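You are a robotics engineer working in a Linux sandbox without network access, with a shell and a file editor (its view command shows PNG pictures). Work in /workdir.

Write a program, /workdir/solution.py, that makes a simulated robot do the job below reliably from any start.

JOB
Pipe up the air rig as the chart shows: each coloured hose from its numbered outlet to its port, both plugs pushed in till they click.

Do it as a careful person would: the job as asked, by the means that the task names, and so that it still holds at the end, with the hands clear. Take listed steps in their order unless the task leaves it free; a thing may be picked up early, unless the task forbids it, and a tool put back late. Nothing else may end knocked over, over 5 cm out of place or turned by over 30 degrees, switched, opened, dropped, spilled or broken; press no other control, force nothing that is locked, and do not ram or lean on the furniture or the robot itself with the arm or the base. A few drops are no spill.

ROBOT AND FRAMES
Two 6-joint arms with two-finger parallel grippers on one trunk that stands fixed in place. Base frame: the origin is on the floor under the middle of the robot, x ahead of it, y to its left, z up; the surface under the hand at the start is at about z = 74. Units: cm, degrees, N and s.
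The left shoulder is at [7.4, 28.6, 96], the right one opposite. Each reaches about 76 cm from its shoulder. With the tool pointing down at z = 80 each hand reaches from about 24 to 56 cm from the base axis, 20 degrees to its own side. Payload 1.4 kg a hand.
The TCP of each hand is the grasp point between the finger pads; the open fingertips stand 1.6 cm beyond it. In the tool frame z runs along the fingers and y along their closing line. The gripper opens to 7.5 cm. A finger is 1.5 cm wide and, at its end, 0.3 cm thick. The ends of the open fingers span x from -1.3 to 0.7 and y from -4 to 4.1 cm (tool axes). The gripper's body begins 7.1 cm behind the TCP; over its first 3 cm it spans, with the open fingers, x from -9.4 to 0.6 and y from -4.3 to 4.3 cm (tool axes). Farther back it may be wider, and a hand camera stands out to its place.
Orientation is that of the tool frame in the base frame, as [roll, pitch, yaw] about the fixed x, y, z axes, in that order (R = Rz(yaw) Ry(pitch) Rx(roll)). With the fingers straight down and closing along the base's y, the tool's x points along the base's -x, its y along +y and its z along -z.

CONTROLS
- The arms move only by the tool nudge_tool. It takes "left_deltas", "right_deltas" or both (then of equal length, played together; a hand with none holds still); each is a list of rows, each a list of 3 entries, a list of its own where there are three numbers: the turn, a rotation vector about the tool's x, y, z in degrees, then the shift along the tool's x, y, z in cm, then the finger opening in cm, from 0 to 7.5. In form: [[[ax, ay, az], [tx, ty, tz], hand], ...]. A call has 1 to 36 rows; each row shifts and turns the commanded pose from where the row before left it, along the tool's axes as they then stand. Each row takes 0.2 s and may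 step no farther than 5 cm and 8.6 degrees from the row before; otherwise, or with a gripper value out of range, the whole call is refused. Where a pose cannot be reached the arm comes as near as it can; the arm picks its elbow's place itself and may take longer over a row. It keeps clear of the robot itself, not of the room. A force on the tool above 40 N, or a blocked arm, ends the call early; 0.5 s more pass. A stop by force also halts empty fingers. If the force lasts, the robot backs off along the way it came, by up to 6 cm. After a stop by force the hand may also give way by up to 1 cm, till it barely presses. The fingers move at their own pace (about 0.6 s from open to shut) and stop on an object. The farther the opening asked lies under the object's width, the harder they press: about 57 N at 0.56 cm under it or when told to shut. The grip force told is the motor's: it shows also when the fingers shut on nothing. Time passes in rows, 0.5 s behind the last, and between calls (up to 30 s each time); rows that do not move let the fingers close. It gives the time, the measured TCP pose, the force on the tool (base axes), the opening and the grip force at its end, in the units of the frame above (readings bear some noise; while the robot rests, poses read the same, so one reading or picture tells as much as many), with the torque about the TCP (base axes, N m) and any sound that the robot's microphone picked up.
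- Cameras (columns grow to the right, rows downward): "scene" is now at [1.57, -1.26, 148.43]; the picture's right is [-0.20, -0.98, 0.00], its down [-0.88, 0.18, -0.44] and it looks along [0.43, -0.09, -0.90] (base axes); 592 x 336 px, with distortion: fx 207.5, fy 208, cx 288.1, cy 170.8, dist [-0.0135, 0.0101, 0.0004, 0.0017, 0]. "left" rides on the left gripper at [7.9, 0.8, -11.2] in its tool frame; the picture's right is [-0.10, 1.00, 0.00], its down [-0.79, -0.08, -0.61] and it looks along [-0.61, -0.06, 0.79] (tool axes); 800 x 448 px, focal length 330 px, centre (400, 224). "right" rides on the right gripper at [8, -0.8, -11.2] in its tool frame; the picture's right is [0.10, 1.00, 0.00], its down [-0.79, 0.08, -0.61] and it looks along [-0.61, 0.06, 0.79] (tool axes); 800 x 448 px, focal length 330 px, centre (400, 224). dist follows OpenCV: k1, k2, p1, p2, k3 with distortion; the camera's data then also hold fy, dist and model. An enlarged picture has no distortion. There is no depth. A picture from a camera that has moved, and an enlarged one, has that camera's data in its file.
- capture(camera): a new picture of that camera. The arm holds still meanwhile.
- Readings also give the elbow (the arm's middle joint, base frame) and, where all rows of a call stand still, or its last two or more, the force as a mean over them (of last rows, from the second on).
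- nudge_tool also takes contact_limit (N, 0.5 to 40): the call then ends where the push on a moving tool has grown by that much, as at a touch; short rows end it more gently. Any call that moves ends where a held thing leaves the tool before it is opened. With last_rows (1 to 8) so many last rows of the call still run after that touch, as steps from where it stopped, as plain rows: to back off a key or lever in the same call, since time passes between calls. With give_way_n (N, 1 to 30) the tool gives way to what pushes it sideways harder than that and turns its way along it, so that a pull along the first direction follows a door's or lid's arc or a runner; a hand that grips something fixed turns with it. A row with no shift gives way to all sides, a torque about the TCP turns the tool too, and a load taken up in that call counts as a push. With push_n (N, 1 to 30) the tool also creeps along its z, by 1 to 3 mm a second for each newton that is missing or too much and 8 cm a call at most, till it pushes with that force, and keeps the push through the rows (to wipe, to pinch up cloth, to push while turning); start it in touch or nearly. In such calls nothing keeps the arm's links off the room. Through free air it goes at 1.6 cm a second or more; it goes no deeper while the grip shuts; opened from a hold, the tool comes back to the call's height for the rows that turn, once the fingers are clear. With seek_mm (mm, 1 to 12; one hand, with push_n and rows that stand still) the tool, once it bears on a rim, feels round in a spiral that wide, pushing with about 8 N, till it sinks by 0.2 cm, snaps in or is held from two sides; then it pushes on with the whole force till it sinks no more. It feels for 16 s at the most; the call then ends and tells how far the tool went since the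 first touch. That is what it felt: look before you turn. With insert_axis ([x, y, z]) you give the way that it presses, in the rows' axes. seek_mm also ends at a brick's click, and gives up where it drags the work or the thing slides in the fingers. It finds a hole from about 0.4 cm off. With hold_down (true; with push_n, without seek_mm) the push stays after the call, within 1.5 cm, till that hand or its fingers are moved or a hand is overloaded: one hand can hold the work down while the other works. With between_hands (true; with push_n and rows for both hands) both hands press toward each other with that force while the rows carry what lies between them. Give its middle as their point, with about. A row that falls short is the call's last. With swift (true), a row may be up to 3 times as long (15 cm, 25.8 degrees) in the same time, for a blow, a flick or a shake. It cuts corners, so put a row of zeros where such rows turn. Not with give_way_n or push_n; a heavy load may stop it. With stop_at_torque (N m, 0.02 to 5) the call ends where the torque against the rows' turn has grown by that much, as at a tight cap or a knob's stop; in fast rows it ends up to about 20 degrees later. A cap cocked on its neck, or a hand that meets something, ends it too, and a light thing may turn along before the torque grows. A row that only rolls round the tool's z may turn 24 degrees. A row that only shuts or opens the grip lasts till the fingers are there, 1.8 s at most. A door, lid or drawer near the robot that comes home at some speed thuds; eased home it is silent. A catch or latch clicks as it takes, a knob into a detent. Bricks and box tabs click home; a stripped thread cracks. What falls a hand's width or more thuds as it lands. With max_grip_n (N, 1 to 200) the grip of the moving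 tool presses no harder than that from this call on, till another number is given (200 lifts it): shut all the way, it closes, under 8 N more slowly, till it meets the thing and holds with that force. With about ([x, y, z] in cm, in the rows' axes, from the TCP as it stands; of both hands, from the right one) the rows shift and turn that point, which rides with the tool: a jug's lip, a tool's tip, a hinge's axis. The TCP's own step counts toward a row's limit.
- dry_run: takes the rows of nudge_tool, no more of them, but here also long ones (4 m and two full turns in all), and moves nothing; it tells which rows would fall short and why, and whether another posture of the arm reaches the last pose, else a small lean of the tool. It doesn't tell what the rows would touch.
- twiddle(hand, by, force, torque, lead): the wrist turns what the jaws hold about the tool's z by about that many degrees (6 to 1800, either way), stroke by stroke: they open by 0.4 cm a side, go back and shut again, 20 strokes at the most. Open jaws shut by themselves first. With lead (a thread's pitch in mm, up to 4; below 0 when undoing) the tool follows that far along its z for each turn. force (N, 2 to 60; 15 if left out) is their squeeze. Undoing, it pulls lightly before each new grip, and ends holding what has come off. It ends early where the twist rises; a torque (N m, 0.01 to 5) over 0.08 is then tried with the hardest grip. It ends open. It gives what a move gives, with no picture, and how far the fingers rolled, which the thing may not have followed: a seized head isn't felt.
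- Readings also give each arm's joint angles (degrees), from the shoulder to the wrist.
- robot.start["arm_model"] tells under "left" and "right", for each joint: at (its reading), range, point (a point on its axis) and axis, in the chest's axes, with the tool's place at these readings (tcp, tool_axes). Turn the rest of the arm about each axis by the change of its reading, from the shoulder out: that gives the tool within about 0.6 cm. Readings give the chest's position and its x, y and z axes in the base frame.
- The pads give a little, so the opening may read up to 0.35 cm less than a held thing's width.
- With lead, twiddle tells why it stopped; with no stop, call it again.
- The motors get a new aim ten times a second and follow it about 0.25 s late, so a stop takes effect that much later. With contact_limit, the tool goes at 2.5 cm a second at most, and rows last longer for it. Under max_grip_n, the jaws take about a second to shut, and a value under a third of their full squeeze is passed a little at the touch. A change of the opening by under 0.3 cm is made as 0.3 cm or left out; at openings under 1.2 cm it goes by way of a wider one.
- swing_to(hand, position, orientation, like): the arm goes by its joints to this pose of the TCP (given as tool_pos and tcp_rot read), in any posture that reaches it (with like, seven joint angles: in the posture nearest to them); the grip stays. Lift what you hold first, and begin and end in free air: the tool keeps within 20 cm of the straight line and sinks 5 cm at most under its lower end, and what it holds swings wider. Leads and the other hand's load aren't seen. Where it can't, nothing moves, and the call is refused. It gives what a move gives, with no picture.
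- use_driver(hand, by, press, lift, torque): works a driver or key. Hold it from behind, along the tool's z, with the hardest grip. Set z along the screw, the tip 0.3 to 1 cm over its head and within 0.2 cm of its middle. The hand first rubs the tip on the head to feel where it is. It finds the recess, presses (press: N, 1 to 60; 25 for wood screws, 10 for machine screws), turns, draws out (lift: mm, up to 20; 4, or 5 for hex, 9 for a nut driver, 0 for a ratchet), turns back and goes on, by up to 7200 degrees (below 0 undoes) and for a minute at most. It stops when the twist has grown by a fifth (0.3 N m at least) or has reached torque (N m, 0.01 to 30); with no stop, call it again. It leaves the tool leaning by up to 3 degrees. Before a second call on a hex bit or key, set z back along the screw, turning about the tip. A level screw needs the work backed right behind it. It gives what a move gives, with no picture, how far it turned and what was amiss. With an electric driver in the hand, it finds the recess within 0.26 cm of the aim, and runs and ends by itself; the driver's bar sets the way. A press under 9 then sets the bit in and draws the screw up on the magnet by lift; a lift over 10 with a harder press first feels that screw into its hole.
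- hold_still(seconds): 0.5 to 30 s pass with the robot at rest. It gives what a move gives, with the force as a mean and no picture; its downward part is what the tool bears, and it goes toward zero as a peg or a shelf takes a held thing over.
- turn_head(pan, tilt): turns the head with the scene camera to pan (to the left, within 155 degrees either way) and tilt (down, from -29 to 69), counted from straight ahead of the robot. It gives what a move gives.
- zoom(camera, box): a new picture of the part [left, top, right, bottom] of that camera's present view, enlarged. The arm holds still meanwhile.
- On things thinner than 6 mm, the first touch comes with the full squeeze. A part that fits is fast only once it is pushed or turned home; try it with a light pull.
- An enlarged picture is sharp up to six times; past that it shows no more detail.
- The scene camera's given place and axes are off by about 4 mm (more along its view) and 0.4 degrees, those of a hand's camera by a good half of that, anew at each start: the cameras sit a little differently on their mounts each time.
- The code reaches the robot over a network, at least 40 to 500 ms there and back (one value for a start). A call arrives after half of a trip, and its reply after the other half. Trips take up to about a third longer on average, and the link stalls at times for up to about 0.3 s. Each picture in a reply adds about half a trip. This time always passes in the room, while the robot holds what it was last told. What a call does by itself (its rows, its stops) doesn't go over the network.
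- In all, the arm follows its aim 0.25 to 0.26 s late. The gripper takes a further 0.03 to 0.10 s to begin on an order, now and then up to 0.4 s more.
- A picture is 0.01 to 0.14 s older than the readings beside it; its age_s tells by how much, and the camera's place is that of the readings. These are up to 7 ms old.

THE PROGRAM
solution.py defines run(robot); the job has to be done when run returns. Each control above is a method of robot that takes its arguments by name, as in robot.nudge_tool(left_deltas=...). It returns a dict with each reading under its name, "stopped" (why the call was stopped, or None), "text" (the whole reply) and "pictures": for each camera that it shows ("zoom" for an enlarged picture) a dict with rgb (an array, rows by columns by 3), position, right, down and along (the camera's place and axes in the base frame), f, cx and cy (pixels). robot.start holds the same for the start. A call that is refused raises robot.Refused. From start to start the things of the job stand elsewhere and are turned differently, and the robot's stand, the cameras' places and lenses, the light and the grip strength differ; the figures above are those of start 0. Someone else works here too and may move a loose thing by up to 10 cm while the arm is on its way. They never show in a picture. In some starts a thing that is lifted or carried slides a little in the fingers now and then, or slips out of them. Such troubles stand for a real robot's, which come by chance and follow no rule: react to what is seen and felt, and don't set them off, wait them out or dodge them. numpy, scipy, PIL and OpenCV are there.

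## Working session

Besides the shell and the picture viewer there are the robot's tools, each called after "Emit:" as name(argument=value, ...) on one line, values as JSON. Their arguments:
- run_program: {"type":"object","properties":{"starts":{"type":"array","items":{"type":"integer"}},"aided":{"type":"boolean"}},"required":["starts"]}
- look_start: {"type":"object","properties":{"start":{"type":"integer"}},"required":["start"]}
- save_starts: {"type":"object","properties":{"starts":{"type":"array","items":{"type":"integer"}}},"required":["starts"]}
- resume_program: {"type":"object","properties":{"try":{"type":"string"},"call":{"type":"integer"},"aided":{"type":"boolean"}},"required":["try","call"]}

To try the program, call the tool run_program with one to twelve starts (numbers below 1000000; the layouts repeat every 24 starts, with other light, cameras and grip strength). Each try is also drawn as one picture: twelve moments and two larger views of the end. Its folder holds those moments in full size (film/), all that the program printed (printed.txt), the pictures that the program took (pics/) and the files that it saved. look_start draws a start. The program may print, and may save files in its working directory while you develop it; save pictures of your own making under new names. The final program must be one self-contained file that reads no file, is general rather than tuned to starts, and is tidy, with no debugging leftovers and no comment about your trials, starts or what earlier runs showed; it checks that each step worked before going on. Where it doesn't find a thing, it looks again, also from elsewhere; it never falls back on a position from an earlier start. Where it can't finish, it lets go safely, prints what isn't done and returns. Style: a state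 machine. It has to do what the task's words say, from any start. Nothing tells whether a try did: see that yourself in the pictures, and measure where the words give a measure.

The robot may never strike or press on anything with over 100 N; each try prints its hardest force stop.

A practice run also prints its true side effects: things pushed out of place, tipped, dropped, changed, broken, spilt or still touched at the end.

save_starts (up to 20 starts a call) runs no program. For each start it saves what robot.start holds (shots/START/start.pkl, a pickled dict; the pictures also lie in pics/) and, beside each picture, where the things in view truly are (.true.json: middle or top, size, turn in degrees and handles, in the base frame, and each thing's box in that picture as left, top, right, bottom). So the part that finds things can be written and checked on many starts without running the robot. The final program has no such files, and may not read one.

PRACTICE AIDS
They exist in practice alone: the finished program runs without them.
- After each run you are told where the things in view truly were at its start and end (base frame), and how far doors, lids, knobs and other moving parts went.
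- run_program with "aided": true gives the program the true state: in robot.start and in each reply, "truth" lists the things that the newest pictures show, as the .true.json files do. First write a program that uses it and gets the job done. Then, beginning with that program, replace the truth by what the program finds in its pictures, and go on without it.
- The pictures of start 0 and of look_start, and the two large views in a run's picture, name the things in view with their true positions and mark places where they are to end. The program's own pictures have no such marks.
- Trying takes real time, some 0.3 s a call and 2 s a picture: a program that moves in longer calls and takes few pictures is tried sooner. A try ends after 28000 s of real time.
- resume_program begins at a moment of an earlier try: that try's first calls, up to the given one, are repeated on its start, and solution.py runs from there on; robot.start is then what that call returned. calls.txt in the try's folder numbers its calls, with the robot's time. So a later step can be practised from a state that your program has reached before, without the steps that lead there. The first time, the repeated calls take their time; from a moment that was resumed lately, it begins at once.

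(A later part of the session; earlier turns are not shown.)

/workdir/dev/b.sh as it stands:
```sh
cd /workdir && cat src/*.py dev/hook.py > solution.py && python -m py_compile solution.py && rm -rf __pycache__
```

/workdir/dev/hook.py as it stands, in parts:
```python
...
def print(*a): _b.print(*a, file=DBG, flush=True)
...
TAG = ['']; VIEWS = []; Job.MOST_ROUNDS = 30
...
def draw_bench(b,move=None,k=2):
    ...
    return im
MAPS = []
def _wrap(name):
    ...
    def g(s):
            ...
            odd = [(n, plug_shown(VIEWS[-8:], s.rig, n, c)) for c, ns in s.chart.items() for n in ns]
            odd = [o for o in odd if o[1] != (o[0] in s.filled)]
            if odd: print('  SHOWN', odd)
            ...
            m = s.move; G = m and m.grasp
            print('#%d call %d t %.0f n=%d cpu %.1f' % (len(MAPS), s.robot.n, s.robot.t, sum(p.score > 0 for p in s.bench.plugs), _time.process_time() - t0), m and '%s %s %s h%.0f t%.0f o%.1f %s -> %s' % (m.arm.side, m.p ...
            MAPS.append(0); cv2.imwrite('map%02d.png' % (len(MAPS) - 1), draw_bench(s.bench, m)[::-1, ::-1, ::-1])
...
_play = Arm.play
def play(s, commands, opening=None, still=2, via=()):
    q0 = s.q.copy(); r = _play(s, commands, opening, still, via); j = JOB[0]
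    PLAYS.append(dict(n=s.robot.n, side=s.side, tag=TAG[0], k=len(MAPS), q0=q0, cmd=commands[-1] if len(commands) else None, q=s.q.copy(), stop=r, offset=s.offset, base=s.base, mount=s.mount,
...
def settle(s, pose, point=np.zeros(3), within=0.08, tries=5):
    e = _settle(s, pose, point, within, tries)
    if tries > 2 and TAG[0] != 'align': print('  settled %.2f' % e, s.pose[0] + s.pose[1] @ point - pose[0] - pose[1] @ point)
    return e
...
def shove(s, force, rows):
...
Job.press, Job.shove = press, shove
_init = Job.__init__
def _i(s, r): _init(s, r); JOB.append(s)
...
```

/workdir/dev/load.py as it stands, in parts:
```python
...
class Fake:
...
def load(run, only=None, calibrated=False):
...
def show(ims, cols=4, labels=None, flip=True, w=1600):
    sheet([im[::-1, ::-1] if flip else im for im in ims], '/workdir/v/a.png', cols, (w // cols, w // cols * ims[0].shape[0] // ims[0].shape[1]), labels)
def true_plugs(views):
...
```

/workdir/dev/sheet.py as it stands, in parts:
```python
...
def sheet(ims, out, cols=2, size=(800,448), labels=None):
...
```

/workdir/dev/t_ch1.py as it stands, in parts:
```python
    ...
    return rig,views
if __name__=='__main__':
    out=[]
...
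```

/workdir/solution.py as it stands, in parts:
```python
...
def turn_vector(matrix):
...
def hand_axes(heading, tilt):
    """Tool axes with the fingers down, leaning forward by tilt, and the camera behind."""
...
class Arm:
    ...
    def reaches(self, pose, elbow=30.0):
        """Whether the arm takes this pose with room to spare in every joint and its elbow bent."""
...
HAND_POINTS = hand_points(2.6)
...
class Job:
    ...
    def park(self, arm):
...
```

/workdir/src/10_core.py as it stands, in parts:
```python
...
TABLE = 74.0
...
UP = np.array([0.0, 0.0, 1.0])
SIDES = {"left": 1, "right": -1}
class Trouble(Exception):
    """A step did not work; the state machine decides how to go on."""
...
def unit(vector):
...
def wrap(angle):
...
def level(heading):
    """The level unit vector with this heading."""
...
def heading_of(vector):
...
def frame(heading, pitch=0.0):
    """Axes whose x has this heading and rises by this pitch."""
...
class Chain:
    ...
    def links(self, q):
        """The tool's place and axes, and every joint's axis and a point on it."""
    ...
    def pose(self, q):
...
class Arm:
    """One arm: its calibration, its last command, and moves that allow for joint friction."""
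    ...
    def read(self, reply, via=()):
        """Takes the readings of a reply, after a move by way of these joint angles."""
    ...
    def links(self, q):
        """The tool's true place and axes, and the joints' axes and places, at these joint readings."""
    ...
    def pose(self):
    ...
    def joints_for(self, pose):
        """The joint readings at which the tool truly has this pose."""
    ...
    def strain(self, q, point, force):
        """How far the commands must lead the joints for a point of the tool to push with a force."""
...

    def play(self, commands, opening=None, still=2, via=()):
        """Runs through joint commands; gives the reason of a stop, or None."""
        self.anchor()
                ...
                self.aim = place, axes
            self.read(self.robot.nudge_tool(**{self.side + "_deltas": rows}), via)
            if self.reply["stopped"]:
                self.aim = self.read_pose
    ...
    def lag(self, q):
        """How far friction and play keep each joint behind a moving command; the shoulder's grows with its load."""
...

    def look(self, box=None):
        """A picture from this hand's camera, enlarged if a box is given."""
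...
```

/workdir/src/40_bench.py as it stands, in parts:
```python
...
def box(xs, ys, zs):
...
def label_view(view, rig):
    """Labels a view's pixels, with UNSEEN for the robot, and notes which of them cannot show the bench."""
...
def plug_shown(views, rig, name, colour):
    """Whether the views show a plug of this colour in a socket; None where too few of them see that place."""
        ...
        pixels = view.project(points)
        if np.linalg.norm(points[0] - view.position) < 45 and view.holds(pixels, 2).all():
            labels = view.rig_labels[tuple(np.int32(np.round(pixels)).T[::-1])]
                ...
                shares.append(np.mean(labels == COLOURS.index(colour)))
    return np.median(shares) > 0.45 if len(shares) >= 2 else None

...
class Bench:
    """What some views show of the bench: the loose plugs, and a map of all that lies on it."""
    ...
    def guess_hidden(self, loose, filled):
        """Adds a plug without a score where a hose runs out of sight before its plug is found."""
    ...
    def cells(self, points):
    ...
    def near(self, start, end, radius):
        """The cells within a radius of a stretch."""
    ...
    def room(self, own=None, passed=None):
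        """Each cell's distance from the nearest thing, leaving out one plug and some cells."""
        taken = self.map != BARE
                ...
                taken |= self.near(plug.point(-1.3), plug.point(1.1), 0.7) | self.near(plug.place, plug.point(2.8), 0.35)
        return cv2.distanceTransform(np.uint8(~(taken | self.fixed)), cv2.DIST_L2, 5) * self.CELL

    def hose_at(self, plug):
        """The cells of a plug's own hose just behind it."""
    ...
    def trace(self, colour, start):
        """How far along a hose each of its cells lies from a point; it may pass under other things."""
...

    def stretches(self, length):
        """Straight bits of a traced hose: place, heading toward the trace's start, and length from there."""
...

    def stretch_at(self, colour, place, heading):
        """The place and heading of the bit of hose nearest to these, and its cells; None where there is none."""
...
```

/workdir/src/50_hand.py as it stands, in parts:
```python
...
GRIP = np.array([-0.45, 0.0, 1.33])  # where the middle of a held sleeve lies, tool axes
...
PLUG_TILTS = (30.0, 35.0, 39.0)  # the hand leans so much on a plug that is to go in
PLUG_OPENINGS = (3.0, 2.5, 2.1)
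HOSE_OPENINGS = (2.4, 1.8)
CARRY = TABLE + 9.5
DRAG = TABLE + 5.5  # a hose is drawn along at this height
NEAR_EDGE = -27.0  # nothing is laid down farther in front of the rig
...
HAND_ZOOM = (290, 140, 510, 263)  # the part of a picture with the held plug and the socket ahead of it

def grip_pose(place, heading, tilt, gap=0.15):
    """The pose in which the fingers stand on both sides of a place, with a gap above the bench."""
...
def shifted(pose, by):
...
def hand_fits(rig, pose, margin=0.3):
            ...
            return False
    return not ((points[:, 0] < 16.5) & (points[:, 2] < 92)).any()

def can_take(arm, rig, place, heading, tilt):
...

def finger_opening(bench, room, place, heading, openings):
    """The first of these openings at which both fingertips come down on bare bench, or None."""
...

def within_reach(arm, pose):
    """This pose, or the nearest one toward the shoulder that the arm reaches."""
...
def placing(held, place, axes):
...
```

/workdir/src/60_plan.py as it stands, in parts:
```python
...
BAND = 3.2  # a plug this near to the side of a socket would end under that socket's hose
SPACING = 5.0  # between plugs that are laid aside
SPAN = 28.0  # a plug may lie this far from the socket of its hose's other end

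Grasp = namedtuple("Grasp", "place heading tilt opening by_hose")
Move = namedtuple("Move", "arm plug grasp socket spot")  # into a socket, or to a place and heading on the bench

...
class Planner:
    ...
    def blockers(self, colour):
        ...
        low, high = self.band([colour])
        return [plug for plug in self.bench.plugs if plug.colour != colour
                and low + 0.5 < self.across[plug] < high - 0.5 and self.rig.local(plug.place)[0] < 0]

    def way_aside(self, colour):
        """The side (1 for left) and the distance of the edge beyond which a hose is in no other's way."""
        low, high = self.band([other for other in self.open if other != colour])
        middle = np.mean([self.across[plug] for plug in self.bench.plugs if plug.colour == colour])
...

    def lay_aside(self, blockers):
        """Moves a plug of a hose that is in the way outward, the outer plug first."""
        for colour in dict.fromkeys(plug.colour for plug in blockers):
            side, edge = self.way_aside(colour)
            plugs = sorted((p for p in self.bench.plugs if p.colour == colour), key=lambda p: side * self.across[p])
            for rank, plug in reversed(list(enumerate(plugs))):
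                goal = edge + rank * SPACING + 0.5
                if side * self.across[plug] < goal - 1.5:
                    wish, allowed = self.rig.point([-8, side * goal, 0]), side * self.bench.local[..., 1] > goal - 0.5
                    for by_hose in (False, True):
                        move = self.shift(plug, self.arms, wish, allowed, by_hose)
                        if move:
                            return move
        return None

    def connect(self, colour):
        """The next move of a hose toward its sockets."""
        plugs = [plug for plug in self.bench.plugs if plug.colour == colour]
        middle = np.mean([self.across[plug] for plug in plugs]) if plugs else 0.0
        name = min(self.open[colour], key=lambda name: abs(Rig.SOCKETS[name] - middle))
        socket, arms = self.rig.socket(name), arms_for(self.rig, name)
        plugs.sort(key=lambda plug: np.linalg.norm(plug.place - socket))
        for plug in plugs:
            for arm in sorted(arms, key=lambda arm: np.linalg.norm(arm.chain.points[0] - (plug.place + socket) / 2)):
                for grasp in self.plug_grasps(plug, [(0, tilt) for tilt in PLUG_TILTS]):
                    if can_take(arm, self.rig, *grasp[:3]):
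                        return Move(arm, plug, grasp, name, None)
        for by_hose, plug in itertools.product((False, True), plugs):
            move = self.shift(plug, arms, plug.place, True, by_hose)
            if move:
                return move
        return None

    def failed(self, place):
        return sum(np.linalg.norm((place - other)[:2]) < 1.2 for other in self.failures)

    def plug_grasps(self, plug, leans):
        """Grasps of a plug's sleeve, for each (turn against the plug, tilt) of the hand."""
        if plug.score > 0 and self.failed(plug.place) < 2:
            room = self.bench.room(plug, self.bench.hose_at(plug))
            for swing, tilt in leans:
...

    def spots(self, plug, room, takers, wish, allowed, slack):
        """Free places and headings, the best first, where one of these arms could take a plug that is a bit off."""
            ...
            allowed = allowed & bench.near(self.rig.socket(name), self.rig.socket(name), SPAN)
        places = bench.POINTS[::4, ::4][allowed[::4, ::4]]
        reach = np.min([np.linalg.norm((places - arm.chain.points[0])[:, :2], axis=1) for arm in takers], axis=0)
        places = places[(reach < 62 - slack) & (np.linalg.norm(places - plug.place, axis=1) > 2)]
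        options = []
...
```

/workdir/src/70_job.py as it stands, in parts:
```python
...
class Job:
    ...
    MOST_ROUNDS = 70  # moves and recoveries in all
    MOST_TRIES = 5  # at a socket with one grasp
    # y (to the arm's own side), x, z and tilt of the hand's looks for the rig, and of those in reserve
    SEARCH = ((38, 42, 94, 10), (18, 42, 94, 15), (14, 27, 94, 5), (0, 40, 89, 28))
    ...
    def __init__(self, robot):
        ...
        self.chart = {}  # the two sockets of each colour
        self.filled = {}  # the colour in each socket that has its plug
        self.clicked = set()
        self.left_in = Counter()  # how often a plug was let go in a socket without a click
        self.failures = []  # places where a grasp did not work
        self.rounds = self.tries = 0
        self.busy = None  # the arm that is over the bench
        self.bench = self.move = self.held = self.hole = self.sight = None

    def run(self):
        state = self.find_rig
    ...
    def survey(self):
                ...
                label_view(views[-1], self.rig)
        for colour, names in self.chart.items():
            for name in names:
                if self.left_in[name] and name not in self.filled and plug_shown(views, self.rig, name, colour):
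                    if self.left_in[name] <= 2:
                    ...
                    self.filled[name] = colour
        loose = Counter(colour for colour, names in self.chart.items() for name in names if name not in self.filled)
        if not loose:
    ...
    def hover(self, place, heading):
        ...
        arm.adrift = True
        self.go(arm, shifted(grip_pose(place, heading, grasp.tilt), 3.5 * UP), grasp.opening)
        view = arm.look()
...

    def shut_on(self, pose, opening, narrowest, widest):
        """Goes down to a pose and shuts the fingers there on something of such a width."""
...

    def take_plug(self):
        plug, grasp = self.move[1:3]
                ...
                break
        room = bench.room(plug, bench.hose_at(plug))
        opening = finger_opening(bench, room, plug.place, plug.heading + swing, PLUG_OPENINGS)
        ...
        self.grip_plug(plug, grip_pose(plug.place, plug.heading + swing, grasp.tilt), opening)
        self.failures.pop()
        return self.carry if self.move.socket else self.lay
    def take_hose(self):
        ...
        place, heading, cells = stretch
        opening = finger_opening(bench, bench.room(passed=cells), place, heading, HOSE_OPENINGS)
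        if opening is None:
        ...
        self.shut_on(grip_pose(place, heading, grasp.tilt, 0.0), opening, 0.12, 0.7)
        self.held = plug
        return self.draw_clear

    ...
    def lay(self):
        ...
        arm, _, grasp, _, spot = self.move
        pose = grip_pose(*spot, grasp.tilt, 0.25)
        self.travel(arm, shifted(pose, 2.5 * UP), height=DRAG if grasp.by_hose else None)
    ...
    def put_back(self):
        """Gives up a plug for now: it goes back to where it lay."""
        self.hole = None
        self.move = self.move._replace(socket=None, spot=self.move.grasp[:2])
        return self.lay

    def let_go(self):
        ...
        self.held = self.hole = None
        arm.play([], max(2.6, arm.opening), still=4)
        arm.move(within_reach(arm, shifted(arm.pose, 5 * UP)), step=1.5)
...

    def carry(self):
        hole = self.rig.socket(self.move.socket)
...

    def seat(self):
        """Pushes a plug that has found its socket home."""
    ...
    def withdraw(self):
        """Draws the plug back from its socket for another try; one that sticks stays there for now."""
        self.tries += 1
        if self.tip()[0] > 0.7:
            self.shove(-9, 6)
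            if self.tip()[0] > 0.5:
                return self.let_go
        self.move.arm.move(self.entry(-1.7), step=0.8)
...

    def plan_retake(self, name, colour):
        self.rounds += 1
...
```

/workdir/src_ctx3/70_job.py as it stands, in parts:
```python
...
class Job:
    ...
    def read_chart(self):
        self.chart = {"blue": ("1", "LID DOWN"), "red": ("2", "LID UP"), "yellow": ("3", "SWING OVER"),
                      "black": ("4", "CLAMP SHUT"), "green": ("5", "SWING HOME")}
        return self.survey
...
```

```bash
cd /workdir; cat > dev/t_tip.py <<'E'
from load import *
d=pickle.load(open(f'/workdir/runs/{sys.argv[1]}/log.pkl','rb'))
arms={s:Arm(Fake(d['start']),s) for s in SIDES}
a,b=int(sys.argv[2]),int(sys.argv[3])
for p in d['plays']:
    if a<=p['n']<=b:
        A=arms[p['side']]; A.offset,A.base=p['offset'],p['base']; pl,tool=A.links(p['q'])[:2]
        tip=None if p['hole'] is None or not p['held'] else pl+tool@(p['held'][0]+TIP*p['held'][1][:,0])-p['hole']
        print(p['n'],p['side'][0],p['tag'][:5],'dq',p['q']-p['q0'],'c-q',None if p['cmd'] is None else p['cmd']-p['q'],'tip',tip,p.get('force',''))
E
cd dev; python t_tip.py 024_start0 188 216;  python t_tip.py 024_start0 498 522
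```

```text
189 r align dq [-0.26  0.37 -1.99  2.71 -0.46  1.27] c-q [-0.61  1.53 -1.62  1.06 -0.82  0.42] tip [-1.9  -0.22 -0.18] 
190 r align dq [-0.05  0.79 -1.83  1.09 -0.09 -0.02] c-q [-0.63  1.15 -0.98  0.63 -0.9   0.44] tip [-1.68  0.02 -0.07] 
192 r push dq [-1.04  0.93 -1.38  0.88 -0.46 -0.02] c-q [-0.41  1.74 -2.08  1.23 -0.76  0.12] tip [-0.93 -0.36 -0.24] 
193 r push dq [-0.03  0.97 -2.24  1.22 -0.04  0.04] c-q [-0.55  1.58 -1.49  0.73 -0.72  0.08] tip [-0.65 -0.04 -0.08] 
194 r push dq [-0.12 -0.19  0.11 -0.08 -0.14 -0.07] c-q [-0.56 -1.05  0.57 -0.97 -0.58  0.15] tip [-0.58 -0.06  0.03] 
195 r push dq [ 0.    0.13 -0.07 -0.95  0.    0.09] c-q [-0.56  1.16 -0.63 -0.33 -0.58  0.07] tip [-0.31  0.25  0.07] 
196 r push dq [ 0.    0.02  0.06  0.08  0.   -0.09] c-q [-0.56  1.14 -0.69  1.15 -0.58 -0.5 ] tip [-0.36  0.19  0.01] 
197 r push dq [-0.   -0.11  0.2   0.21  0.   -0.07] c-q [-0.56  1.25 -0.94  1.42 -0.58 -0.42] tip [-0.47  0.06 -0.03] 
198 r push dq [-0.05  0.02  0.02  0.67 -0.03 -0.02] c-q [-0.51  1.31 -1.19  1.03 -0.54 -0.4 ] tip [-0.64 -0.21 -0.14] 
199 r push dq [-0.69  0.94 -1.6   0.14  0.   -0.55] c-q [-0.61  1.56 -1.63  0.18  0.61 -0.49] tip [ 0.17 -0.31 -0.18] 1
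200 r push dq [-0.03  0.29 -0.68  0.61  0.    0.06] c-q [-0.62  1.4  -1.86 -2.06  1.92 -0.4 ] tip [ 0.2  -0.32 -0.16] 3
201 r push dq [-0.24 -0.09  0.01 -0.14  0.57  0.03] c-q [ -2.92   0.44  -3.5  -11.3    7.97  -0.51] tip [ 0.55 -0.57  0.01] 12
202 r push dq [ 0.14  0.1   0.4   0.   -0.19 -0.  ] c-q [-0.14 -0.1  -0.4  -0.    0.19  0.  ] tip [ 0.25 -0.62 -0.33] 
203 r withd dq [ 1.87 -2.29  4.63 -2.03  0.    1.23] c-q [ 0.46 -1.93  1.19 -1.01  0.15  0.68] tip [-1.75 -0.03 -0.4 ] 
204 r align dq [ 0.   -0.29  0.42 -0.19  0.    0.23] c-q [ 0.46 -2.25  1.22 -1.08  0.15  0.68] tip [-1.79 -0.07 -0.34] 
205 r align dq [ 0.   -0.87  1.04 -0.83  0.    0.17] c-q [ 0.46 -1.75  0.27 -0.25  0.15  0.51] tip [-1.76 -0.04  0.  ] 
207 r push dq [-0.54  1.26 -2.82  1.51  0.   -0.76] c-q [-0.59  1.7  -1.63  0.99  0.75 -0.46] tip [-1.03 -0.06 -0.1 ] 
208 r push dq [-0.23  0.7  -0.93  0.31  0.18 -0.17] c-q [-0.67  1.77 -2.27  1.17  0.74 -0.51] tip [-0.72 -0.14 -0.26] 
209 r push dq [-0.25  0.4  -0.95  0.41  0.02 -0.01] c-q [-0.53  1.52 -1.54  0.98  0.71 -0.5 ] tip [-0.4  -0.15 -0.17] 
210 r push dq [ 0.03 -0.17  0.51 -0.59  0.06 -0.14] c-q [ 0.52 -1.23  0.26 -0.25  0.65 -0.36] tip [-0.4  -0.13 -0.21] 
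211 r push dq [ 0.02 -0.01 -0.09  0.12  0.01  0.02] c-q [ 0.59 -1.29 -0.88  0.94  0.64 -0.38] tip [-0.41 -0.11 -0.16] 
212 r push dq [ 0.   -0.04  0.04 -0.08  0.   -0.03] c-q [ 0.66 -1.31 -1.16  1.28  0.64 -0.35] tip [-0.39 -0.09 -0.14] 
213 r push dq [ 0.13  0.06 -0.19  0.65  0.   -0.03] c-q [ 0.6  -1.37 -1.25  0.97  0.64 -0.33] tip [-0.6  -0.15 -0.17] 
214 r push dq [-0.55  0.6  -1.62  0.33 -0.03 -0.42] c-q [-0.83  1.76 -1.45  0.08 -0.2  -0.49] tip [ 0.13 -0.11  0.11] 1
215 r push dq [-0.08  0.31 -0.66  0.59  0.   -0.06] c-q [-1.11  1.51 -1.57 -2.19  1.24 -0.22] tip [ 0.19 -0.16  0.1 ] 3
216 r push dq [-0.32  0.07 -0.29  0.08  0.29 -0.08] c-q [ -3.32   0.78  -2.98 -11.89   7.53  -0.07] tip [ 0.54 -0.39  0.21] 12
498 l push dq [-1.02  1.33 -2.81  1.98 -0.23  0.08] c-q [-0.38  1.69 -1.88  1.17 -0.55  0.35] tip [-0.91  0.34 -0.12] 
499 l push dq [ 0.    1.26 -2.46  1.28  0.    0.04] c-q [-0.56  1.24 -1.01  0.52 -0.8   0.31] tip [-0.53 -0.05 -0.1 ] 
500 l push dq [-0.17 -0.19  0.44 -0.31 -0.13 -0.01] c-q [-0.51 -1.26  0.71 -0.89 -0.78  0.32] tip [-0.5   0.09 -0.14] 
501 l push dq [-0.02 -0.    0.   -0.01 -0.01 -0.02] c-q [-0.49 -1.42  0.82 -1.13 -0.77  0.33] tip [-0.49  0.1  -0.14] 
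502 l push dq [ 0.01 -0.07  0.64 -0.97 -0.11 -0.03] c-q [ 0.47 -1.52  0.3  -0.39 -0.66  0.37] tip [-0.48  0.03 -0.29] 
503 l push dq [ 0.03  0.04 -0.16  0.58  0.    0.01] c-q [ 0.48 -1.66 -0.94  0.74  0.81  0.35] tip [-0.61  0.13 -0.32] 
504 l push dq [ 0.   -0.3  -0.22  0.4   0.    0.03] c-q [ 0.48 -1.5  -1.03  0.45  0.93  0.32] tip [-0.57  0.09  0.01] 
505 l push dq [-0.56  0.15 -0.51 -0.03 -0.05 -0.89] c-q [-0.72  2.21 -2.32  0.22  0.51 -0.22] tip [-0.05  0.31  0.16] 1
506 l push dq [-0.03  0.86 -1.2   0.97  0.    0.11] c-q [-0.52  1.17 -1.52 -2.74  2.    0.63] tip [-0.01  0.3  -0.11] 3
507 l push dq [-0.22  0.01 -0.24 -0.1   0.12  0.22] c-q [ -2.47  -0.85  -2.61 -13.31   7.91   0.27] tip [0.27 0.36 0.04] 12
508 l push dq [ 0.03 -0.07  0.4  -0.03 -0.08 -0.29] c-q [-0.03  0.07 -0.4   0.03  0.08  0.29] tip [ 0.09  0.47 -0.12] 
509 l withd dq [ 2.25 -2.25  5.07 -2.1   0.2   2.14] c-q [ 0.13 -1.63  0.54 -0.9   1.05  0.15] tip [-2.19 -0.09 -0.55] 
510 l align dq [-0.19 -0.28  0.11 -0.33  0.24 -0.28] c-q [-0.54 -1.77 -0.87 -0.73  1.14 -0.37] tip [-1.91 -0.01 -0.29] 
511 l align dq [-0.18 -0.32 -0.02  0.01  0.11 -0.02] c-q [-0.48 -1.62 -1.06  0.81  1.14 -0.35] tip [-1.7   0.06  0.02] 
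513 l push dq [-0.92  1.42 -2.92  2.13 -0.5  -0.31] c-q [-0.4   1.6  -1.69  0.91 -0.78 -0.57] tip [-0.94  0.34 -0.14] 
514 l push dq [-0.09  1.03 -2.12  0.91 -0.17 -0.32] c-q [-0.48  1.28 -1.11  0.39 -0.71 -0.58] tip [-0.53 -0.04 -0.06] 
515 l push dq [-0.05 -0.17  0.11 -0.11 -0.16 -0.28] c-q [-0.49 -1.16  0.9  -1.   -0.55 -0.3 ] tip [-0.51 -0.06  0.03] 
516 l push dq [-0.01 -0.03  0.5  -0.44  0.    0.09] c-q [-0.48 -1.19  0.67 -0.9   0.89  0.52] tip [-0.57  0.02 -0.15] 
517 l push dq [ 0.    0.1  -0.27  0.12  0.08  0.07] c-q [-0.48 -1.29 -0.55 -1.02  1.01  0.45] tip [-0.5  -0.02 -0.11] 
518 l push dq [-0.04 -0.16  0.29 -0.42  0.01 -0.05] c-q [-0.44 -1.25  0.41 -0.61  1.13  0.5 ] tip [-0.44 -0.02 -0.06] 
519 l push dq [ 0.    0.06 -0.13  0.6   0.24  0.04] c-q [-0.44 -1.31 -0.71  0.4   1.01  0.46] tip [-0.53  0.18 -0.11] 
520 l push dq [-0.62  0.41 -0.8   0.24 -0.1  -0.44] c-q [-0.64  1.78 -2.02 -0.   -0.35 -0.47] tip [-0.    0.44 -0.09] 1
521 l push dq [ 0.    0.16 -0.35  0.19  0.    0.01] c-q [-0.33  1.44 -2.07 -2.63  1.28  0.07] tip [ 0.05  0.39 -0.07] 3
522 l push dq [-0.21  0.19 -0.38  0.06  0.11  0.19] c-q [ -2.46   0.49  -3.62 -12.07   7.2   -0.19] tip [ 0.31  0.46 -0.02] 12
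```

```bash
cd /workdir; cp -r src src_ctx4; python - <<'E'
def sub(f,a,b):
    s=open(f).read(); assert s.count(a)==1,(f,a,s.count(a)); open(f,'w').write(s.replace(a,b))
def between(f,a,b,new):
    s=open(f).read(); i=s.index(a); j=s.index(b,i); open(f,'w').write(s[:i]+new+s[j:])
# ---- core
f='src/10_core.py'
sub(f,'''    def play(self, commands, opening=None, still=2, via=()):
        """Runs through joint commands; gives the reason of a stop, or None."""''','''    def play(self, commands, opening=None, still=2, via=(), **options):
        """Runs through joint commands; gives the reason of a stop, or None."""''')
sub(f,'''self.robot.nudge_tool(**{self.side + "_deltas": rows}), via)
''','''self.robot.nudge_tool(**{self.side + "_deltas": rows}, **options), via)
            self.adrift = "out of reach" in self.reply["text"]
''')
sub(f,'''    def look(self, box=None):''','''    def stroke(self, start, end, last_push=0.0):
        """Goes to one pose and from there in a slow run to another. Every joint is kept moving
        all through the run, so that friction leaves the same error each time."""
        goal = self.joints_for(end)
        way = goal - self.joints_for(start)
        sign = np.where(way < 0, -1.0, 1.0)
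        way, lead = sign * np.maximum(np.abs(way), 0.6), sign * self.lag(goal)
        run = [goal + lead - share * way for share in np.linspace(1, 0, 7)]
        stopped = self.play([goal - way - lead] * 4 + run + [run[-1] + last_push / 2, run[-1] + last_push], via=[goal - way])
        if stopped:
            raise Trouble("a move was stopped: " + stopped)

    def look(self, box=None):''')
# ---- bench
f='src/40_bench.py'
sub(f,'view.position) < 45 and','view.position) < 50 and')
sub(f,'return np.median(shares) > 0.45 if len(shares) >= 2 else None','return bool(np.median(shares) > 0.45) if len(shares) >= 2 else None')
sub(f,'''        """Each cell's distance from the nearest thing, leaving out one plug and some cells."""''','''        """Each cell's distance from the nearest thing, below zero within one, leaving out one plug and some cells."""''')
sub(f,'''        return cv2.distanceTransform(np.uint8(~(taken | self.fixed)), cv2.DIST_L2, 5) * self.CELL
''','''        taken |= self.fixed
        outside, inside = (cv2.distanceTransform(np.uint8(mask), cv2.DIST_L2, 5) for mask in (~taken, taken))
        return np.where(taken, 0.5 - inside, outside - 0.5) * self.CELL
''')
between(f,'    def stretches(self, length):','    def stretch_at(','''    def stretches(self, plug, length):
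        """Straight bits of a plug's traced hose: place, heading toward the plug, and length from it.
        Where the hose crosses itself, they follow the branch that bends least."""
        found = [(plug.point(-TAIL), plug.heading, 0.0)]
        for along in np.arange(2.5, 30, 1.0):
            count, parts = cv2.connectedComponents(np.uint8(np.abs(length - along) < 1.3))
            last, bits = found[-1], []
            for part in range(1, count):
                points, lengths = self.POINTS[parts == part], length[parts == part]
                if len(points) < 10:
                    continue
                spread, ways = np.linalg.eigh(np.cov(points[:, :2].T))
                if spread[0] < 0.3 ** 2 and spread[1] > 0.55 ** 2:
                    way = -ways[:, 1] * np.sign(np.cov(points[:, :2] @ ways[:, 1], lengths)[0, 1])
                    bits.append((points.mean(axis=0), heading_of(way), along))
            if bits:
                bit = min(bits, key=lambda bit: abs(wrap(bit[1] - last[1])))
                if abs(wrap(bit[1] - last[1])) < 20 + 12 * (along - last[2]):
                    found.append(bit)
        return found[1:]

''')
# ---- hand
f='src/50_hand.py'
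sub(f,'''PLUG_OPENINGS = (3.0, 2.5, 2.1)
HOSE_OPENINGS = (2.4, 1.8)
''','''HOSE_SQUEEZE = 4.0  # so lightly held, a hose slips before it pulls a plug out
''')
sub(f,'def grip_pose(place, heading, tilt, gap=0.15):','def grip_pose(place, heading, tilt, gap=0.0):')
sub(f,'return not ((points[:, 0] < 16.5) & (points[:, 2] < 92)).any()','return not ((points[:, 0] < 16.5 + 3 * margin) & (points[:, 2] < 92)).any()')
between(f,'def finger_opening(','def within_reach(','''def straddle(bench, room, place, heading, radius):
    """How the fingertips best come down on both sides of a thing: their middle, their opening and their clearance."""
    gaps, half = np.arange(0.85, -0.2, -0.1), 0.17
    sides = []
    for side in (1, -1):
        marks = box((-1.3, -0.5, 0.3), side * (radius + gaps + half), (0,)) @ frame(heading).T
        clear = np.minimum(room[bench.cells(place + marks)].reshape(3, -1).min(axis=0) - half, gaps)
        sides.append((radius + gaps[clear.argmax()], clear.max()))
    (left, right), clearances = np.transpose(sides)
    return place + (left - right) / 2 * level(heading + 90), max(left + right, 1.3), clearances.min()


''')
# ---- plan
f='src/60_plan.py'
sub(f,'''SPACING = 5.0  # between plugs that are laid aside
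''','''SPACING = 5.5  # between plugs that are laid aside
''')
sub(f,'''
Grasp = namedtuple''','''TACTICS = ((False, 0.3), (False, -0.3), (True, 0.2), (False, -1.0), (True, -0.2))  # by the hose or not; least clearance

Grasp = namedtuple''')
between(f,'    def lay_aside(self','    def spots(self','''    def lay_aside(self, blockers):
        """Moves a hose that is in the way outward, and those beyond it as far as need be, the outermost plug first."""
        for colour in dict.fromkeys(plug.colour for plug in blockers):
            side, edge = self.way_aside(colour)
            inner = min(side * self.across[plug] for plug in self.bench.plugs if plug.colour == colour)
            plugs = [plug for plug in self.bench.plugs if side * self.across[plug] >= inner and self.in_front(plug)
                     and self.way_aside(plug.colour)[0] == side]
            goals, goal = [], edge + 0.5
            for plug in sorted(plugs, key=lambda plug: side * self.across[plug]):
                if side * self.across[plug] < goal - 1.5:
                    goals.append((plug, goal))
                goal = max(goal, side * self.across[plug]) + SPACING
            for plug, goal in reversed(goals):
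                wish, allowed = self.rig.point([-8, side * goal, 0]), side * self.bench.local[..., 1] > goal - 0.5
                for tactic in TACTICS:
                    move = self.shift(plug, self.arms, wish, allowed, *tactic)
                    if move:
                        return move
        return None

    def awkwardness(self, plug, name):
        """Ranks the ways to begin a hose: the plug that is left behind should stay well to its own side of the socket."""
        others = [self.across[other] for other in self.bench.plugs if other.colour == plug.colour and other is not plug]
        gap = (Rig.SOCKETS[name] - others[0]) * np.sign(self.across[plug] - others[0]) if others else 0.0
        return (abs(gap - 12) if gap > 5.5 else 60 - gap) + 0.2 * np.linalg.norm(plug.place - self.rig.socket(name))

    def connect(self, colour):
        """The next move of a hose toward its sockets."""
        pairs = itertools.product([plug for plug in self.bench.plugs if plug.colour == colour], self.open[colour])
        pairs = sorted(pairs, key=lambda pair: self.awkwardness(*pair))
        pairs = [pair for k, pair in enumerate(pairs) if all(pair[0] is not plug for plug, _ in pairs[:k])]
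        for (by_hose, least), (plug, name) in itertools.product(TACTICS, pairs):
            socket, arms = self.rig.socket(name), arms_for(self.rig, name)
            arms.sort(key=lambda arm: np.linalg.norm(arm.chain.points[0] - (plug.place + socket) / 2))
            grasps = [] if by_hose else list(self.plug_grasps(plug, [(0, tilt) for tilt in PLUG_TILTS], least))
            for arm, grasp in itertools.product(arms, grasps):
                if can_take(arm, self.rig, *grasp[:3]):
                    return Move(arm, plug, grasp, name, None)
            apart = np.linalg.norm(self.bench.POINTS - plug.place, axis=2)
            if by_hose:
                move = self.shift(plug, arms, plug.point(-9), apart > 5, by_hose, least)
            else:
                alone = len(self.open[colour]) == 1
                move = self.shift(plug, arms, socket - 12 * self.rig.axes[:, 0] if alone else plug.place, apart > 2, by_hose, least)
            if move:
                return move
        return None

    def failed(self, place):
        return sum(np.linalg.norm((place - other)[:2]) < 1.2 for other in self.failures)

    def plug_grasps(self, plug, leans, least):
        """Grasps of a plug's sleeve with at least so much clearance, for each (turn against the plug, tilt) of the hand."""
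        if plug.score > 0 and self.failed(plug.place) < 2:
            room = self.bench.room(plug, self.bench.hose_at(plug))
            for swing, tilt in leans:
                _, opening, clearance = straddle(self.bench, room, plug.place, plug.heading + swing, SLEEVE_RADIUS)
                if clearance > least:
                    yield Grasp(plug.place, plug.heading + swing, tilt, opening, False)

    def hose_grasps(self, plug, length, least):
        """Grasps of a plug's traced hose with at least so much clearance, those nearest to the plug first."""
        for place, heading, along in self.bench.stretches(plug, length):
            room = self.bench.room(passed=self.bench.near(place - 2 * level(heading), place + 2 * level(heading), 0.55))
            for swing in (0, 180):
                _, opening, clearance = straddle(self.bench, room, place, heading + swing, HOSE_RADIUS + 0.15)
                if clearance > least and not self.failed(place):
                    yield Grasp(place, heading + swing, 15.0, opening, True)

    def shift(self, plug, takers, wish, allowed, by_hose, least):
        """A move that lays a plug near a wished place, where one of these arms can take it to plug it in."""
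        length = self.bench.trace(plug.colour, plug.point(-TAIL))
        grasps = (self.hose_grasps(plug, length, least) if by_hose
                  else self.plug_grasps(plug, itertools.product((0, 180), (*PLUG_TILTS, 10)), least))
        spots = self.spots(plug, self.bench.room(plug, self.bench.hose_at(plug) | (length < 20)), takers, wish, allowed,
                           4.0 if by_hose else 2.0)
        arms = sorted(self.arms, key=lambda arm: np.linalg.norm(arm.chain.points[0] - plug.place))
        for grasp in grasps:
            for arm in (arm for arm in arms if can_take(arm, self.rig, *grasp[:3])):
                spots, untried = itertools.tee(spots)
                for place, heading in itertools.islice(untried, 400):
                    swing = heading - plug.heading
                    spot = place + frame(swing) @ (grasp.place - plug.place), grasp.heading + swing
                    if self.rig.local(spot[0])[0] > NEAR_EDGE and can_take(arm, self.rig, *spot, grasp.tilt):
                        return Move(arm, plug, grasp, None, spot)
        return None

''')
sub(f,'''        return [plug for plug in self.bench.plugs if plug.colour != colour
                and low + 0.5 < self.across[plug] < high - 0.5 and self.rig.local(plug.place)[0] < 0]
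''','''        return [plug for plug in self.bench.plugs
                if plug.colour != colour and low + 0.5 < self.across[plug] < high - 0.5 and self.in_front(plug)]

    def in_front(self, plug):
        return self.rig.local(plug.place)[0] < 0
''')
sub(f,'''        places = bench.POINTS[::4, ::4][allowed[::4, ::4]]
''','''        for other in bench.plugs:
            if other.colour == plug.colour and other is not plug:
                allowed = allowed & ~bench.near(other.place, other.point(-6), SPACING - 1)
        places = bench.POINTS[::4, ::4][allowed[::4, ::4]]
''')
sub(f,'places = places[(reach < 62 - slack) & (np.linalg.norm(places - plug.place, axis=1) > 2)]','places = places[reach < 62 - slack]')
# ---- job
f='src/70_job.py'
sub(f,'''    MOST_TRIES = 5  # at a socket with one grasp
''','''    AIMS = ((0, 0), (0, 0), (0, 0), (0, 0.2), (0, -0.2), (0.2, 0), (-0.2, 0))  # left and up, try by try at a socket
''')
sub(f,'''        self.clicked = set()
''','''        self.clicked = set()
        self.lead = np.zeros(2)  # how far left and up a stroke at the socket has to be aimed
''')
between(f,'        for colour, names in self.chart.items():\n            for name in names:\n                if self.left_in','        loose = Counter','''        self.filled = {}
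        for colour, names in self.chart.items():
            for name in names:
                shown = plug_shown(views, self.rig, name, colour)
                if name in self.clicked and shown is not False or shown and self.left_in[name] > 2:
                    self.filled[name] = colour
                elif shown and self.left_in[name]:
                    return self.plan_retake(name, colour)
''')
between(f,'    def shut_on(self','    def take_plug(self','''    def shut_on(self, pose, opening, narrowest, widest, squeeze=200):
        """Goes down to a pose and shuts the fingers there on something of such a width."""
        arm = self.move.arm
        if not hand_fits(self.rig, pose, margin=-0.1):
            raise Trouble("the hand has no room")
        arm.move(shifted(pose, 1.9 * UP), opening=opening)
        arm.settle(shifted(pose, 1.7 * UP), GRIP, 0.15, 3)
        arm.move(shifted(pose, 0.2 * UP), step=0.6)
        arm.settle(pose, GRIP, 0.15, 2)
        arm.play([], 0.0, still=7, max_grip_n=squeeze)
        if not narrowest < arm.width < widest:
            raise Trouble("the fingers shut on %.1f cm" % arm.width)

    def grip_plug(self, plug, pose, opening):
        """Takes a plug by its sleeve, and notes how it sits in the fingers."""
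        self.shut_on(pose, opening, 1.0, 1.4)
        tool = self.move.arm.pose[1]
        along = unit(tool.T @ plug.axes[:, 0] * [1, 0, 1])
        left = np.array([0, np.sign(tool[:, 1] @ plug.axes[:, 1]), 0])
        self.held = Plug(plug.colour, GRIP, np.c_[along, left, np.cross(along, left)])
        self.tries, self.lead = 0, np.zeros(2)

''')
between(f,'        room = bench.room(plug, bench.hose_at(plug))','        self.failures.pop()','''        heading = plug.heading + swing
        place, opening, _ = straddle(bench, bench.room(plug, bench.hose_at(plug)), plug.place, heading, SLEEVE_RADIUS)
        self.grip_plug(plug, grip_pose(place, heading, grasp.tilt, TOUCH), opening)
''')
between(f,'        opening = finger_opening(bench, bench.room(passed=cells)','        self.held = plug\n','''        place, opening, _ = straddle(bench, bench.room(passed=cells), place, heading, HOSE_RADIUS + 0.15)
        self.shut_on(grip_pose(place, heading, grasp.tilt, TOUCH), opening, 0.12, 0.7, HOSE_SQUEEZE)
''')
sub('src/50_hand.py','''CARRY = TABLE''','''TOUCH = -0.2  # aimed so low, the fingertips rest lightly on the bench
CARRY = TABLE''')
sub(f,'shifted(grip_pose(place, heading, grasp.tilt), 3.5 * UP), grasp.opening)','grip_pose(place, heading, grasp.tilt, 3.6), 3.0)')
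sub(f,'pose = grip_pose(*spot, grasp.tilt, 0.25)','pose = grip_pose(*spot, grasp.tilt, 0.1)')
sub(f,'''        self.hole = None
        self.move = self.move._replace''','''        self.hole = None
        self.failures.append(self.move.grasp.place)
        self.move = self.move._replace''')
sub(f,'arm.play([], max(2.6, arm.opening), still=4)','arm.play([], max(2.6, arm.opening), still=4, max_grip_n=200)')
between(f,'    def carry(self):','    def seat(self):','''    def stroke(self, depth, force=0.0):
        """Runs the tip along the socket's axis to a depth; gives how far beside its aim it ended."""
        arm, aim = self.move.arm, np.array(self.AIMS[self.tries])
        start, end = (shifted(self.entry(d), self.rig.axes[:, 1:] @ (aim + self.lead)) for d in (depth - 1.5, depth))
        arm.stroke(start, end, arm.strain(arm.q, self.held.place, force * self.rig.axes[:, 0]))
        return self.tip()[1:] - aim

    def carry(self):
        hole = self.rig.socket(self.move.socket)
        self.clicked.discard(self.move.socket)
        self.travel(self.move.arm, placing(self.held, hole - (TIP + 3.0) * self.rig.axes[:, 0], self.rig.axes))
        self.hole = hole
        return self.align

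    def align(self):
        """Stops the plug's tip before its socket, and sees how the two stand to each other."""
        arm = self.move.arm
        if arm.width < 0.8:
            raise Trouble("the plug has left the fingers")
        if self.tries >= len(self.AIMS):
            return self.put_back
        miss = self.stroke(-1.5)
        if self.tries == 0:
            self.lead -= miss
        view = arm.look(HAND_ZOOM)
        self.held = fit_held(view, self.held)
        if self.held.score < 0.2 or not hand_fits(self.rig, self.entry(1.4), margin=-0.8):
            return self.put_back
        seen, score = find_hole(view, self.rig, self.move.socket, self.held)
        self.hole = seen if score > 0.6 else self.hole
        self.sight = unit(self.held.point(TIP) - (view.position - view.tool[0]) @ view.tool[1])
        return self.push

    def push(self):
        """Feels the tip into the socket. Where it meets the rim instead, that tells how far from the camera it is."""
        miss, touch = self.stroke(0.3, 3), self.tip()[0]
        if self.shove(12, 4):
            return self.check
        if self.tip()[0] > touch + 0.15:
            return self.seat
        self.lead -= miss
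        self.held.place = self.held.place - self.sight * np.clip(touch - RIM, -0.6, 0.6) / (self.sight @ self.held.axes[:, 0])
        self.tries += 1
        return self.align

''')
sub('src/50_hand.py','''CARRY = TABLE''','''RIM = 0.2  # a plug's tip that presses on the rim of a socket seems to be this deep
CARRY = TABLE''')
between(f,'        self.tries += 1\n        if self.tip()[0] > 0.7:','    def plan_retake(','''        self.tries += 1
        self.move.arm.move(self.entry(-2.0), step=0.8)
        return self.let_go if self.tip()[0] > 0 else self.align

''')
# ---- hook
f='dev/hook.py'
sub(f,'def play(s, commands, opening=None, still=2, via=()):\n    q0 = s.q.copy(); r = _play(s, commands, opening, still, via)','def play(s, commands, opening=None, still=2, via=(), **k):\n    q0 = s.q.copy(); r = _play(s, commands, opening, still, via, **k)')
sub(f,"if tries > 2 and TAG[0] != 'align': print(","if tries == 2 and TAG[0] != 'lay': print(")
sub(f,"_init = Job.__init__","""_stroke = Job.stroke
def stroke(s, depth, force=0.0):
    m = _stroke(s, depth, force); PLAYS[-1]['force'] = force
    if force: print('    poke', s.tries, s.tip(), 'lead', s.lead); BRIEF.append('.' * (s.tries > 0))
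    return m
Job.stroke = stroke
_init = Job.__init__""")
sub(f,"if o[1] != (o[0] in s.filled)]","if o[1] != (o[0] in s.clicked)]")
E
grep -n "TOUCH\|RIM\|finger_opening\|OPENINGS" src/*.py | cut -c1-100; sh dev/b.sh
cat > dev/t_plan.py <<'E'
from load import *
import time
hook=open('/workdir/dev/hook.py').read(); exec(hook[hook.index('PAL='):hook.index('MAPS = []')])
CHART={'blue': ('1', 'LID DOWN'), 'red': ('2', 'LID UP'), 'yellow': ('3', 'SWING OVER'), 'black': ('4', 'CLAMP SHUT'), 'green': ('5', 'SWING HOME')}
def bench_at(run,k):
    arms,views=load(run,lambda i,l:l['tag']=='survey' and l['k']==k,True); views=views[-8:]
    arms['left'].other,arms['right'].other=arms['right'],arms['left']
    rig=Rig(arms); l=views[-1].log; rig.place=l['rig']
    for v in views:
        for s,a in arms.items(): a.q=v.log['qs'][s]
        label_view(v,rig)
    filled=l['filled']; loose=Counter(c for c,ns in CHART.items() for n in ns if n not in filled)
    b=Bench(rig,views,loose,filled); b.guess_hidden(loose,filled); return rig,b,filled,views
if __name__=='__main__':
    ims=[]
    for a in sys.argv[1:]:
        run,ks=a.split(':')
        for k in map(int,ks.split(',')):
            rig,b,filled,views=bench_at(run,k); t=time.process_time()
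            m=Planner(rig,b,CHART,filled,[]).next_move(); G=m and m.grasp
            print(run,k,'%.1fs'%(time.process_time()-t),m and '%s %s %s h%.0f t%.0f o%.1f %s -> %s' % (m.arm.side, m.plug.colour, G.place[:2], G.heading, G.tilt, G.opening, 'HOSE' * G.by_hose, m.socket or (m.spot[0][:2], round(m.spot[1]))),[n for c,ns in CHART.items() for n in ns if plug_shown(views,rig,n,c)!=(n in filled)])
            ims.append(draw_bench(b,m)[::-1,::-1][110:570,60:1000])
    cols=2 if len(ims)<=4 else 3 if len(ims)<=9 else 4; w=1600//cols
    sheet(ims,'/workdir/v/a.png',cols,(w,w*460//940),list(range(len(ims))))
E
cd dev; OMP_NUM_THREADS=1 python t_plan.py 024_start0:0,8,13,20 024_start2:8,10,12,19 024_start5:0,2,3,4
```

```text
src/50_hand.py:9:TOUCH = -0.2  # aimed so low, the fingertips rest lightly on the bench
src/50_hand.py:10:RIM = 0.2  # a plug's tip that presses on the rim of a socket seems to be this dee
src/70_job.py:181:        self.grip_plug(plug, grip_pose(place, heading, grasp.tilt, TOUCH), opening
src/70_job.py:194:        self.shut_on(grip_pose(place, heading, grasp.tilt, TOUCH), opening, 0.12, 
src/70_job.py:304:        self.held.place = self.held.place - self.sight * np.clip(touch - RIM, -0.6
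024_start0 0 0.1s left yellow [41.  19.3] h2 t30 o3.0  -> (array([40., 39.]), 0) []
024_start0 8 0.1s left black [34.38 26.39] h-31 t30 o2.0  -> 4 []
024_start0 13 0.1s left black [34.5  26.79] h-30 t30 o2.4  -> 4 []
024_start0 20 0.3s left black [35.47 32.32] h-7 t30 o3.0  -> 4 []
024_start2 8 0.9s left yellow [51.81 36.73] h-27 t15 o2.5 HOSE -> (array([32.13, 43.71]), -51) []
024_start2 10 0.1s left yellow [40.89 29.15] h43 t30 o3.0  -> (array([ 36., -15.]), 15) []
024_start2 12 0.0s right yellow [31.25 21.45] h47 t30 o2.2  -> SWING OVER []
024_start2 19 0.0s right yellow [30.41 16.25] h81 t30 o2.3  -> SWING OVER []
024_start5 0 0.0s left black [41.44  5.62] h-25 t30 o3.0  -> 4 []
024_start5 2 0.1s left blue [34.19  6.45] h20 t10 o3.0  -> (array([36.,  5.]), 15) []
024_start5 3 0.2s left blue [37.65 10.72] h-23 t15 o2.5 HOSE -> (array([31.58, 18.89]), -23) []
024_start5 4 1.0s left blue [36.23  7.24] h-1 t15 o2.5 HOSE -> (array([31.71, 16.24]), -27) []
```

View /workdir/v/a.png

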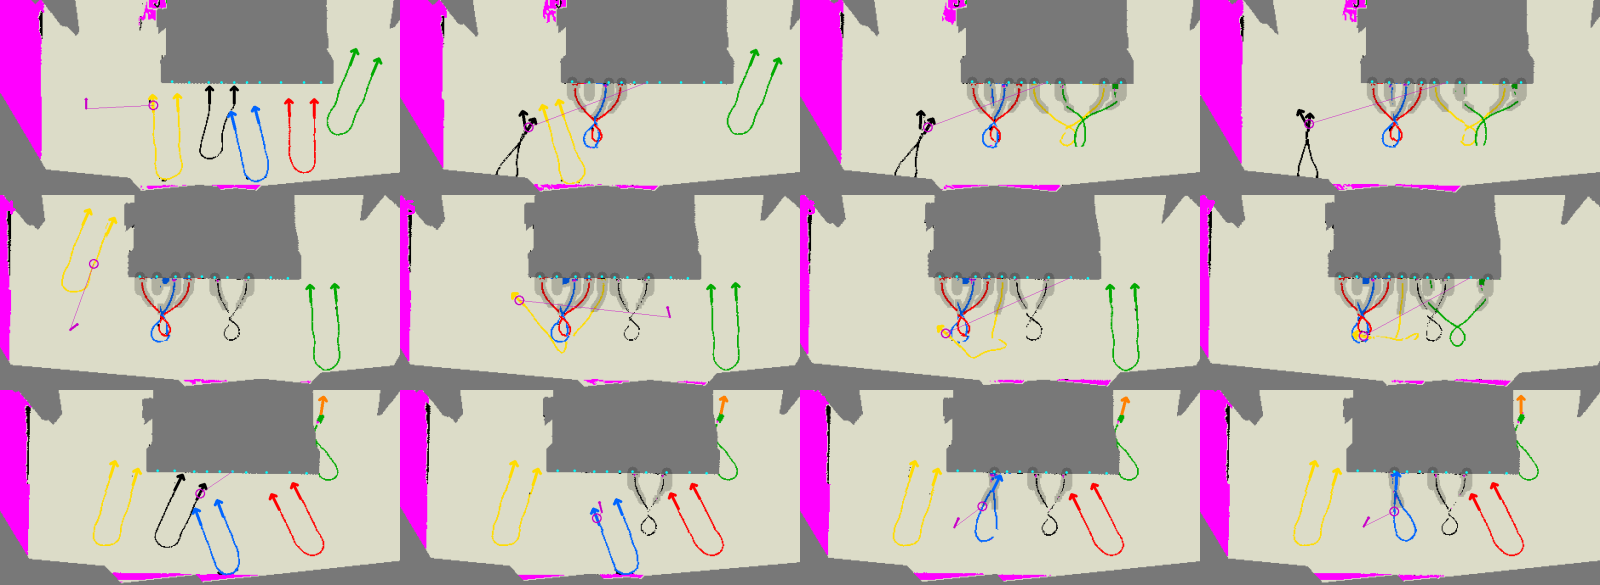

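```bash
cd /workdir; cat src/*.py > solution.py; cat >> solution.py <<'E'
def run(robot):
    job=Job(robot); arm=job.arms['left']
    for a in job.arms.values(): job.park(a)
    arm.move((np.array([36.,15,84]),hand_axes(0,30)))
    def ok(pose):
        rows=[];aim=arm.aim
        for place,axes in (shifted(pose,8*UP),pose):
            rows.append([turn_vector(aim[1].T@axes).tolist(),(aim[1].T@(place-aim[0])).tolist(),3.0]); aim=place,axes
        t=robot.dry_run(left_deltas=rows)['text']
        return 'B' if 'body' in t else 'x' if 'short' in t and 'no row' not in t.lower() else '.',t
    out=open('dbg.txt','w')
    print(ok(grip_pose(np.array([36.,10,74.6]),0,30))[1][:200],file=out)
    for tilt,h in ((30,0),(30,-50),(30,40),(15,180),(15,100),(15,-100)):
        for y in (-10,5,20,32):
            s='';m=''
            for x in range(20,37,2):
                pose=grip_pose(np.array([x,y,74.6]),h,tilt)
                if not arm.reaches(pose): s+=' ';m+='   ';continue
                s+=ok(pose)[0]; P=pose[0]+HAND_POINTS@pose[1].T; m+='%3d'%P[P[:,2]<92,0].min()
            print(tilt,h,y,'['+s+']',m,file=out)
    out.close()
E
```

```text
(no output)
```

Emit:
run_program(starts=[1], aided=true)

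```text
start 1: the program ran to its end; ended at 18 s after 140 calls; force stops 0; side effects: none; picture: runs/025_start1/film.png
truly, at the start (base frame, cm): blue air hose middle [31.2, 6.1, 74.5]; blue hose plug middle [42.7, 3.8, 74.6], turned -117.0 degrees; blue hose plug middle [40.2, -1.4, 74.6], turned -114.0 degrees; red air hose middle [31.2, -6.4, 74.3]; red hose plug middle [43.1, -6.1, 74.6], turned -106.0 degrees; red hose plug middle [41.2, -13.0, 74.6], turned -106.0 degrees; yellow air hose middle [41.5, 27.5, 74.3]; yellow hose plug middle [50.8, 37.2, 74.6], turned -56.0 degrees; black air hose middle [28.2, 15.2, 74.3]; black hose plug middle [39.0, 20.4, 74.6], turned -81.0 degrees; black hose plug middle [40.0, 13.8, 74.6], turned -78.0 degrees; green air hose middle [27.8, -31.0, 74.3]; green hose plug middle [41.3, -29.1, 74.6], turned -98.0 degrees; green hose plug middle [40.4, -36.3, 74.6], turned -98.0 degrees
truly, at the end (base frame, cm): blue air hose middle [31.2, 6.1, 74.5]; blue hose plug middle [42.7, 3.8, 74.6], turned -117.0 degrees; blue hose plug middle [40.2, -1.4, 74.6], turned -114.0 degrees; red air hose middle [31.2, -6.4, 74.3]; red hose plug middle [43.1, -6.1, 74.6], turned -106.0 degrees; red hose plug middle [41.2, -13.0, 74.6], turned -106.0 degrees; yellow air hose middle [41.5, 27.5, 74.3]; black air hose middle [28.2, 15.2, 74.3]; black hose plug middle [39.0, 20.4, 74.6], turned -81.0 degrees; black hose plug middle [40.0, 13.8, 74.6], turned -78.0 degrees; green air hose middle [27.8, -31.0, 74.3]; green hose plug middle [41.3, -29.1, 74.6], turned -98.0 degrees; green hose plug middle [40.4, -36.3, 74.6], turned -98.0 degrees; air chart middle [73.7, 13.6, 87.3], turned -91.0 degrees
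```

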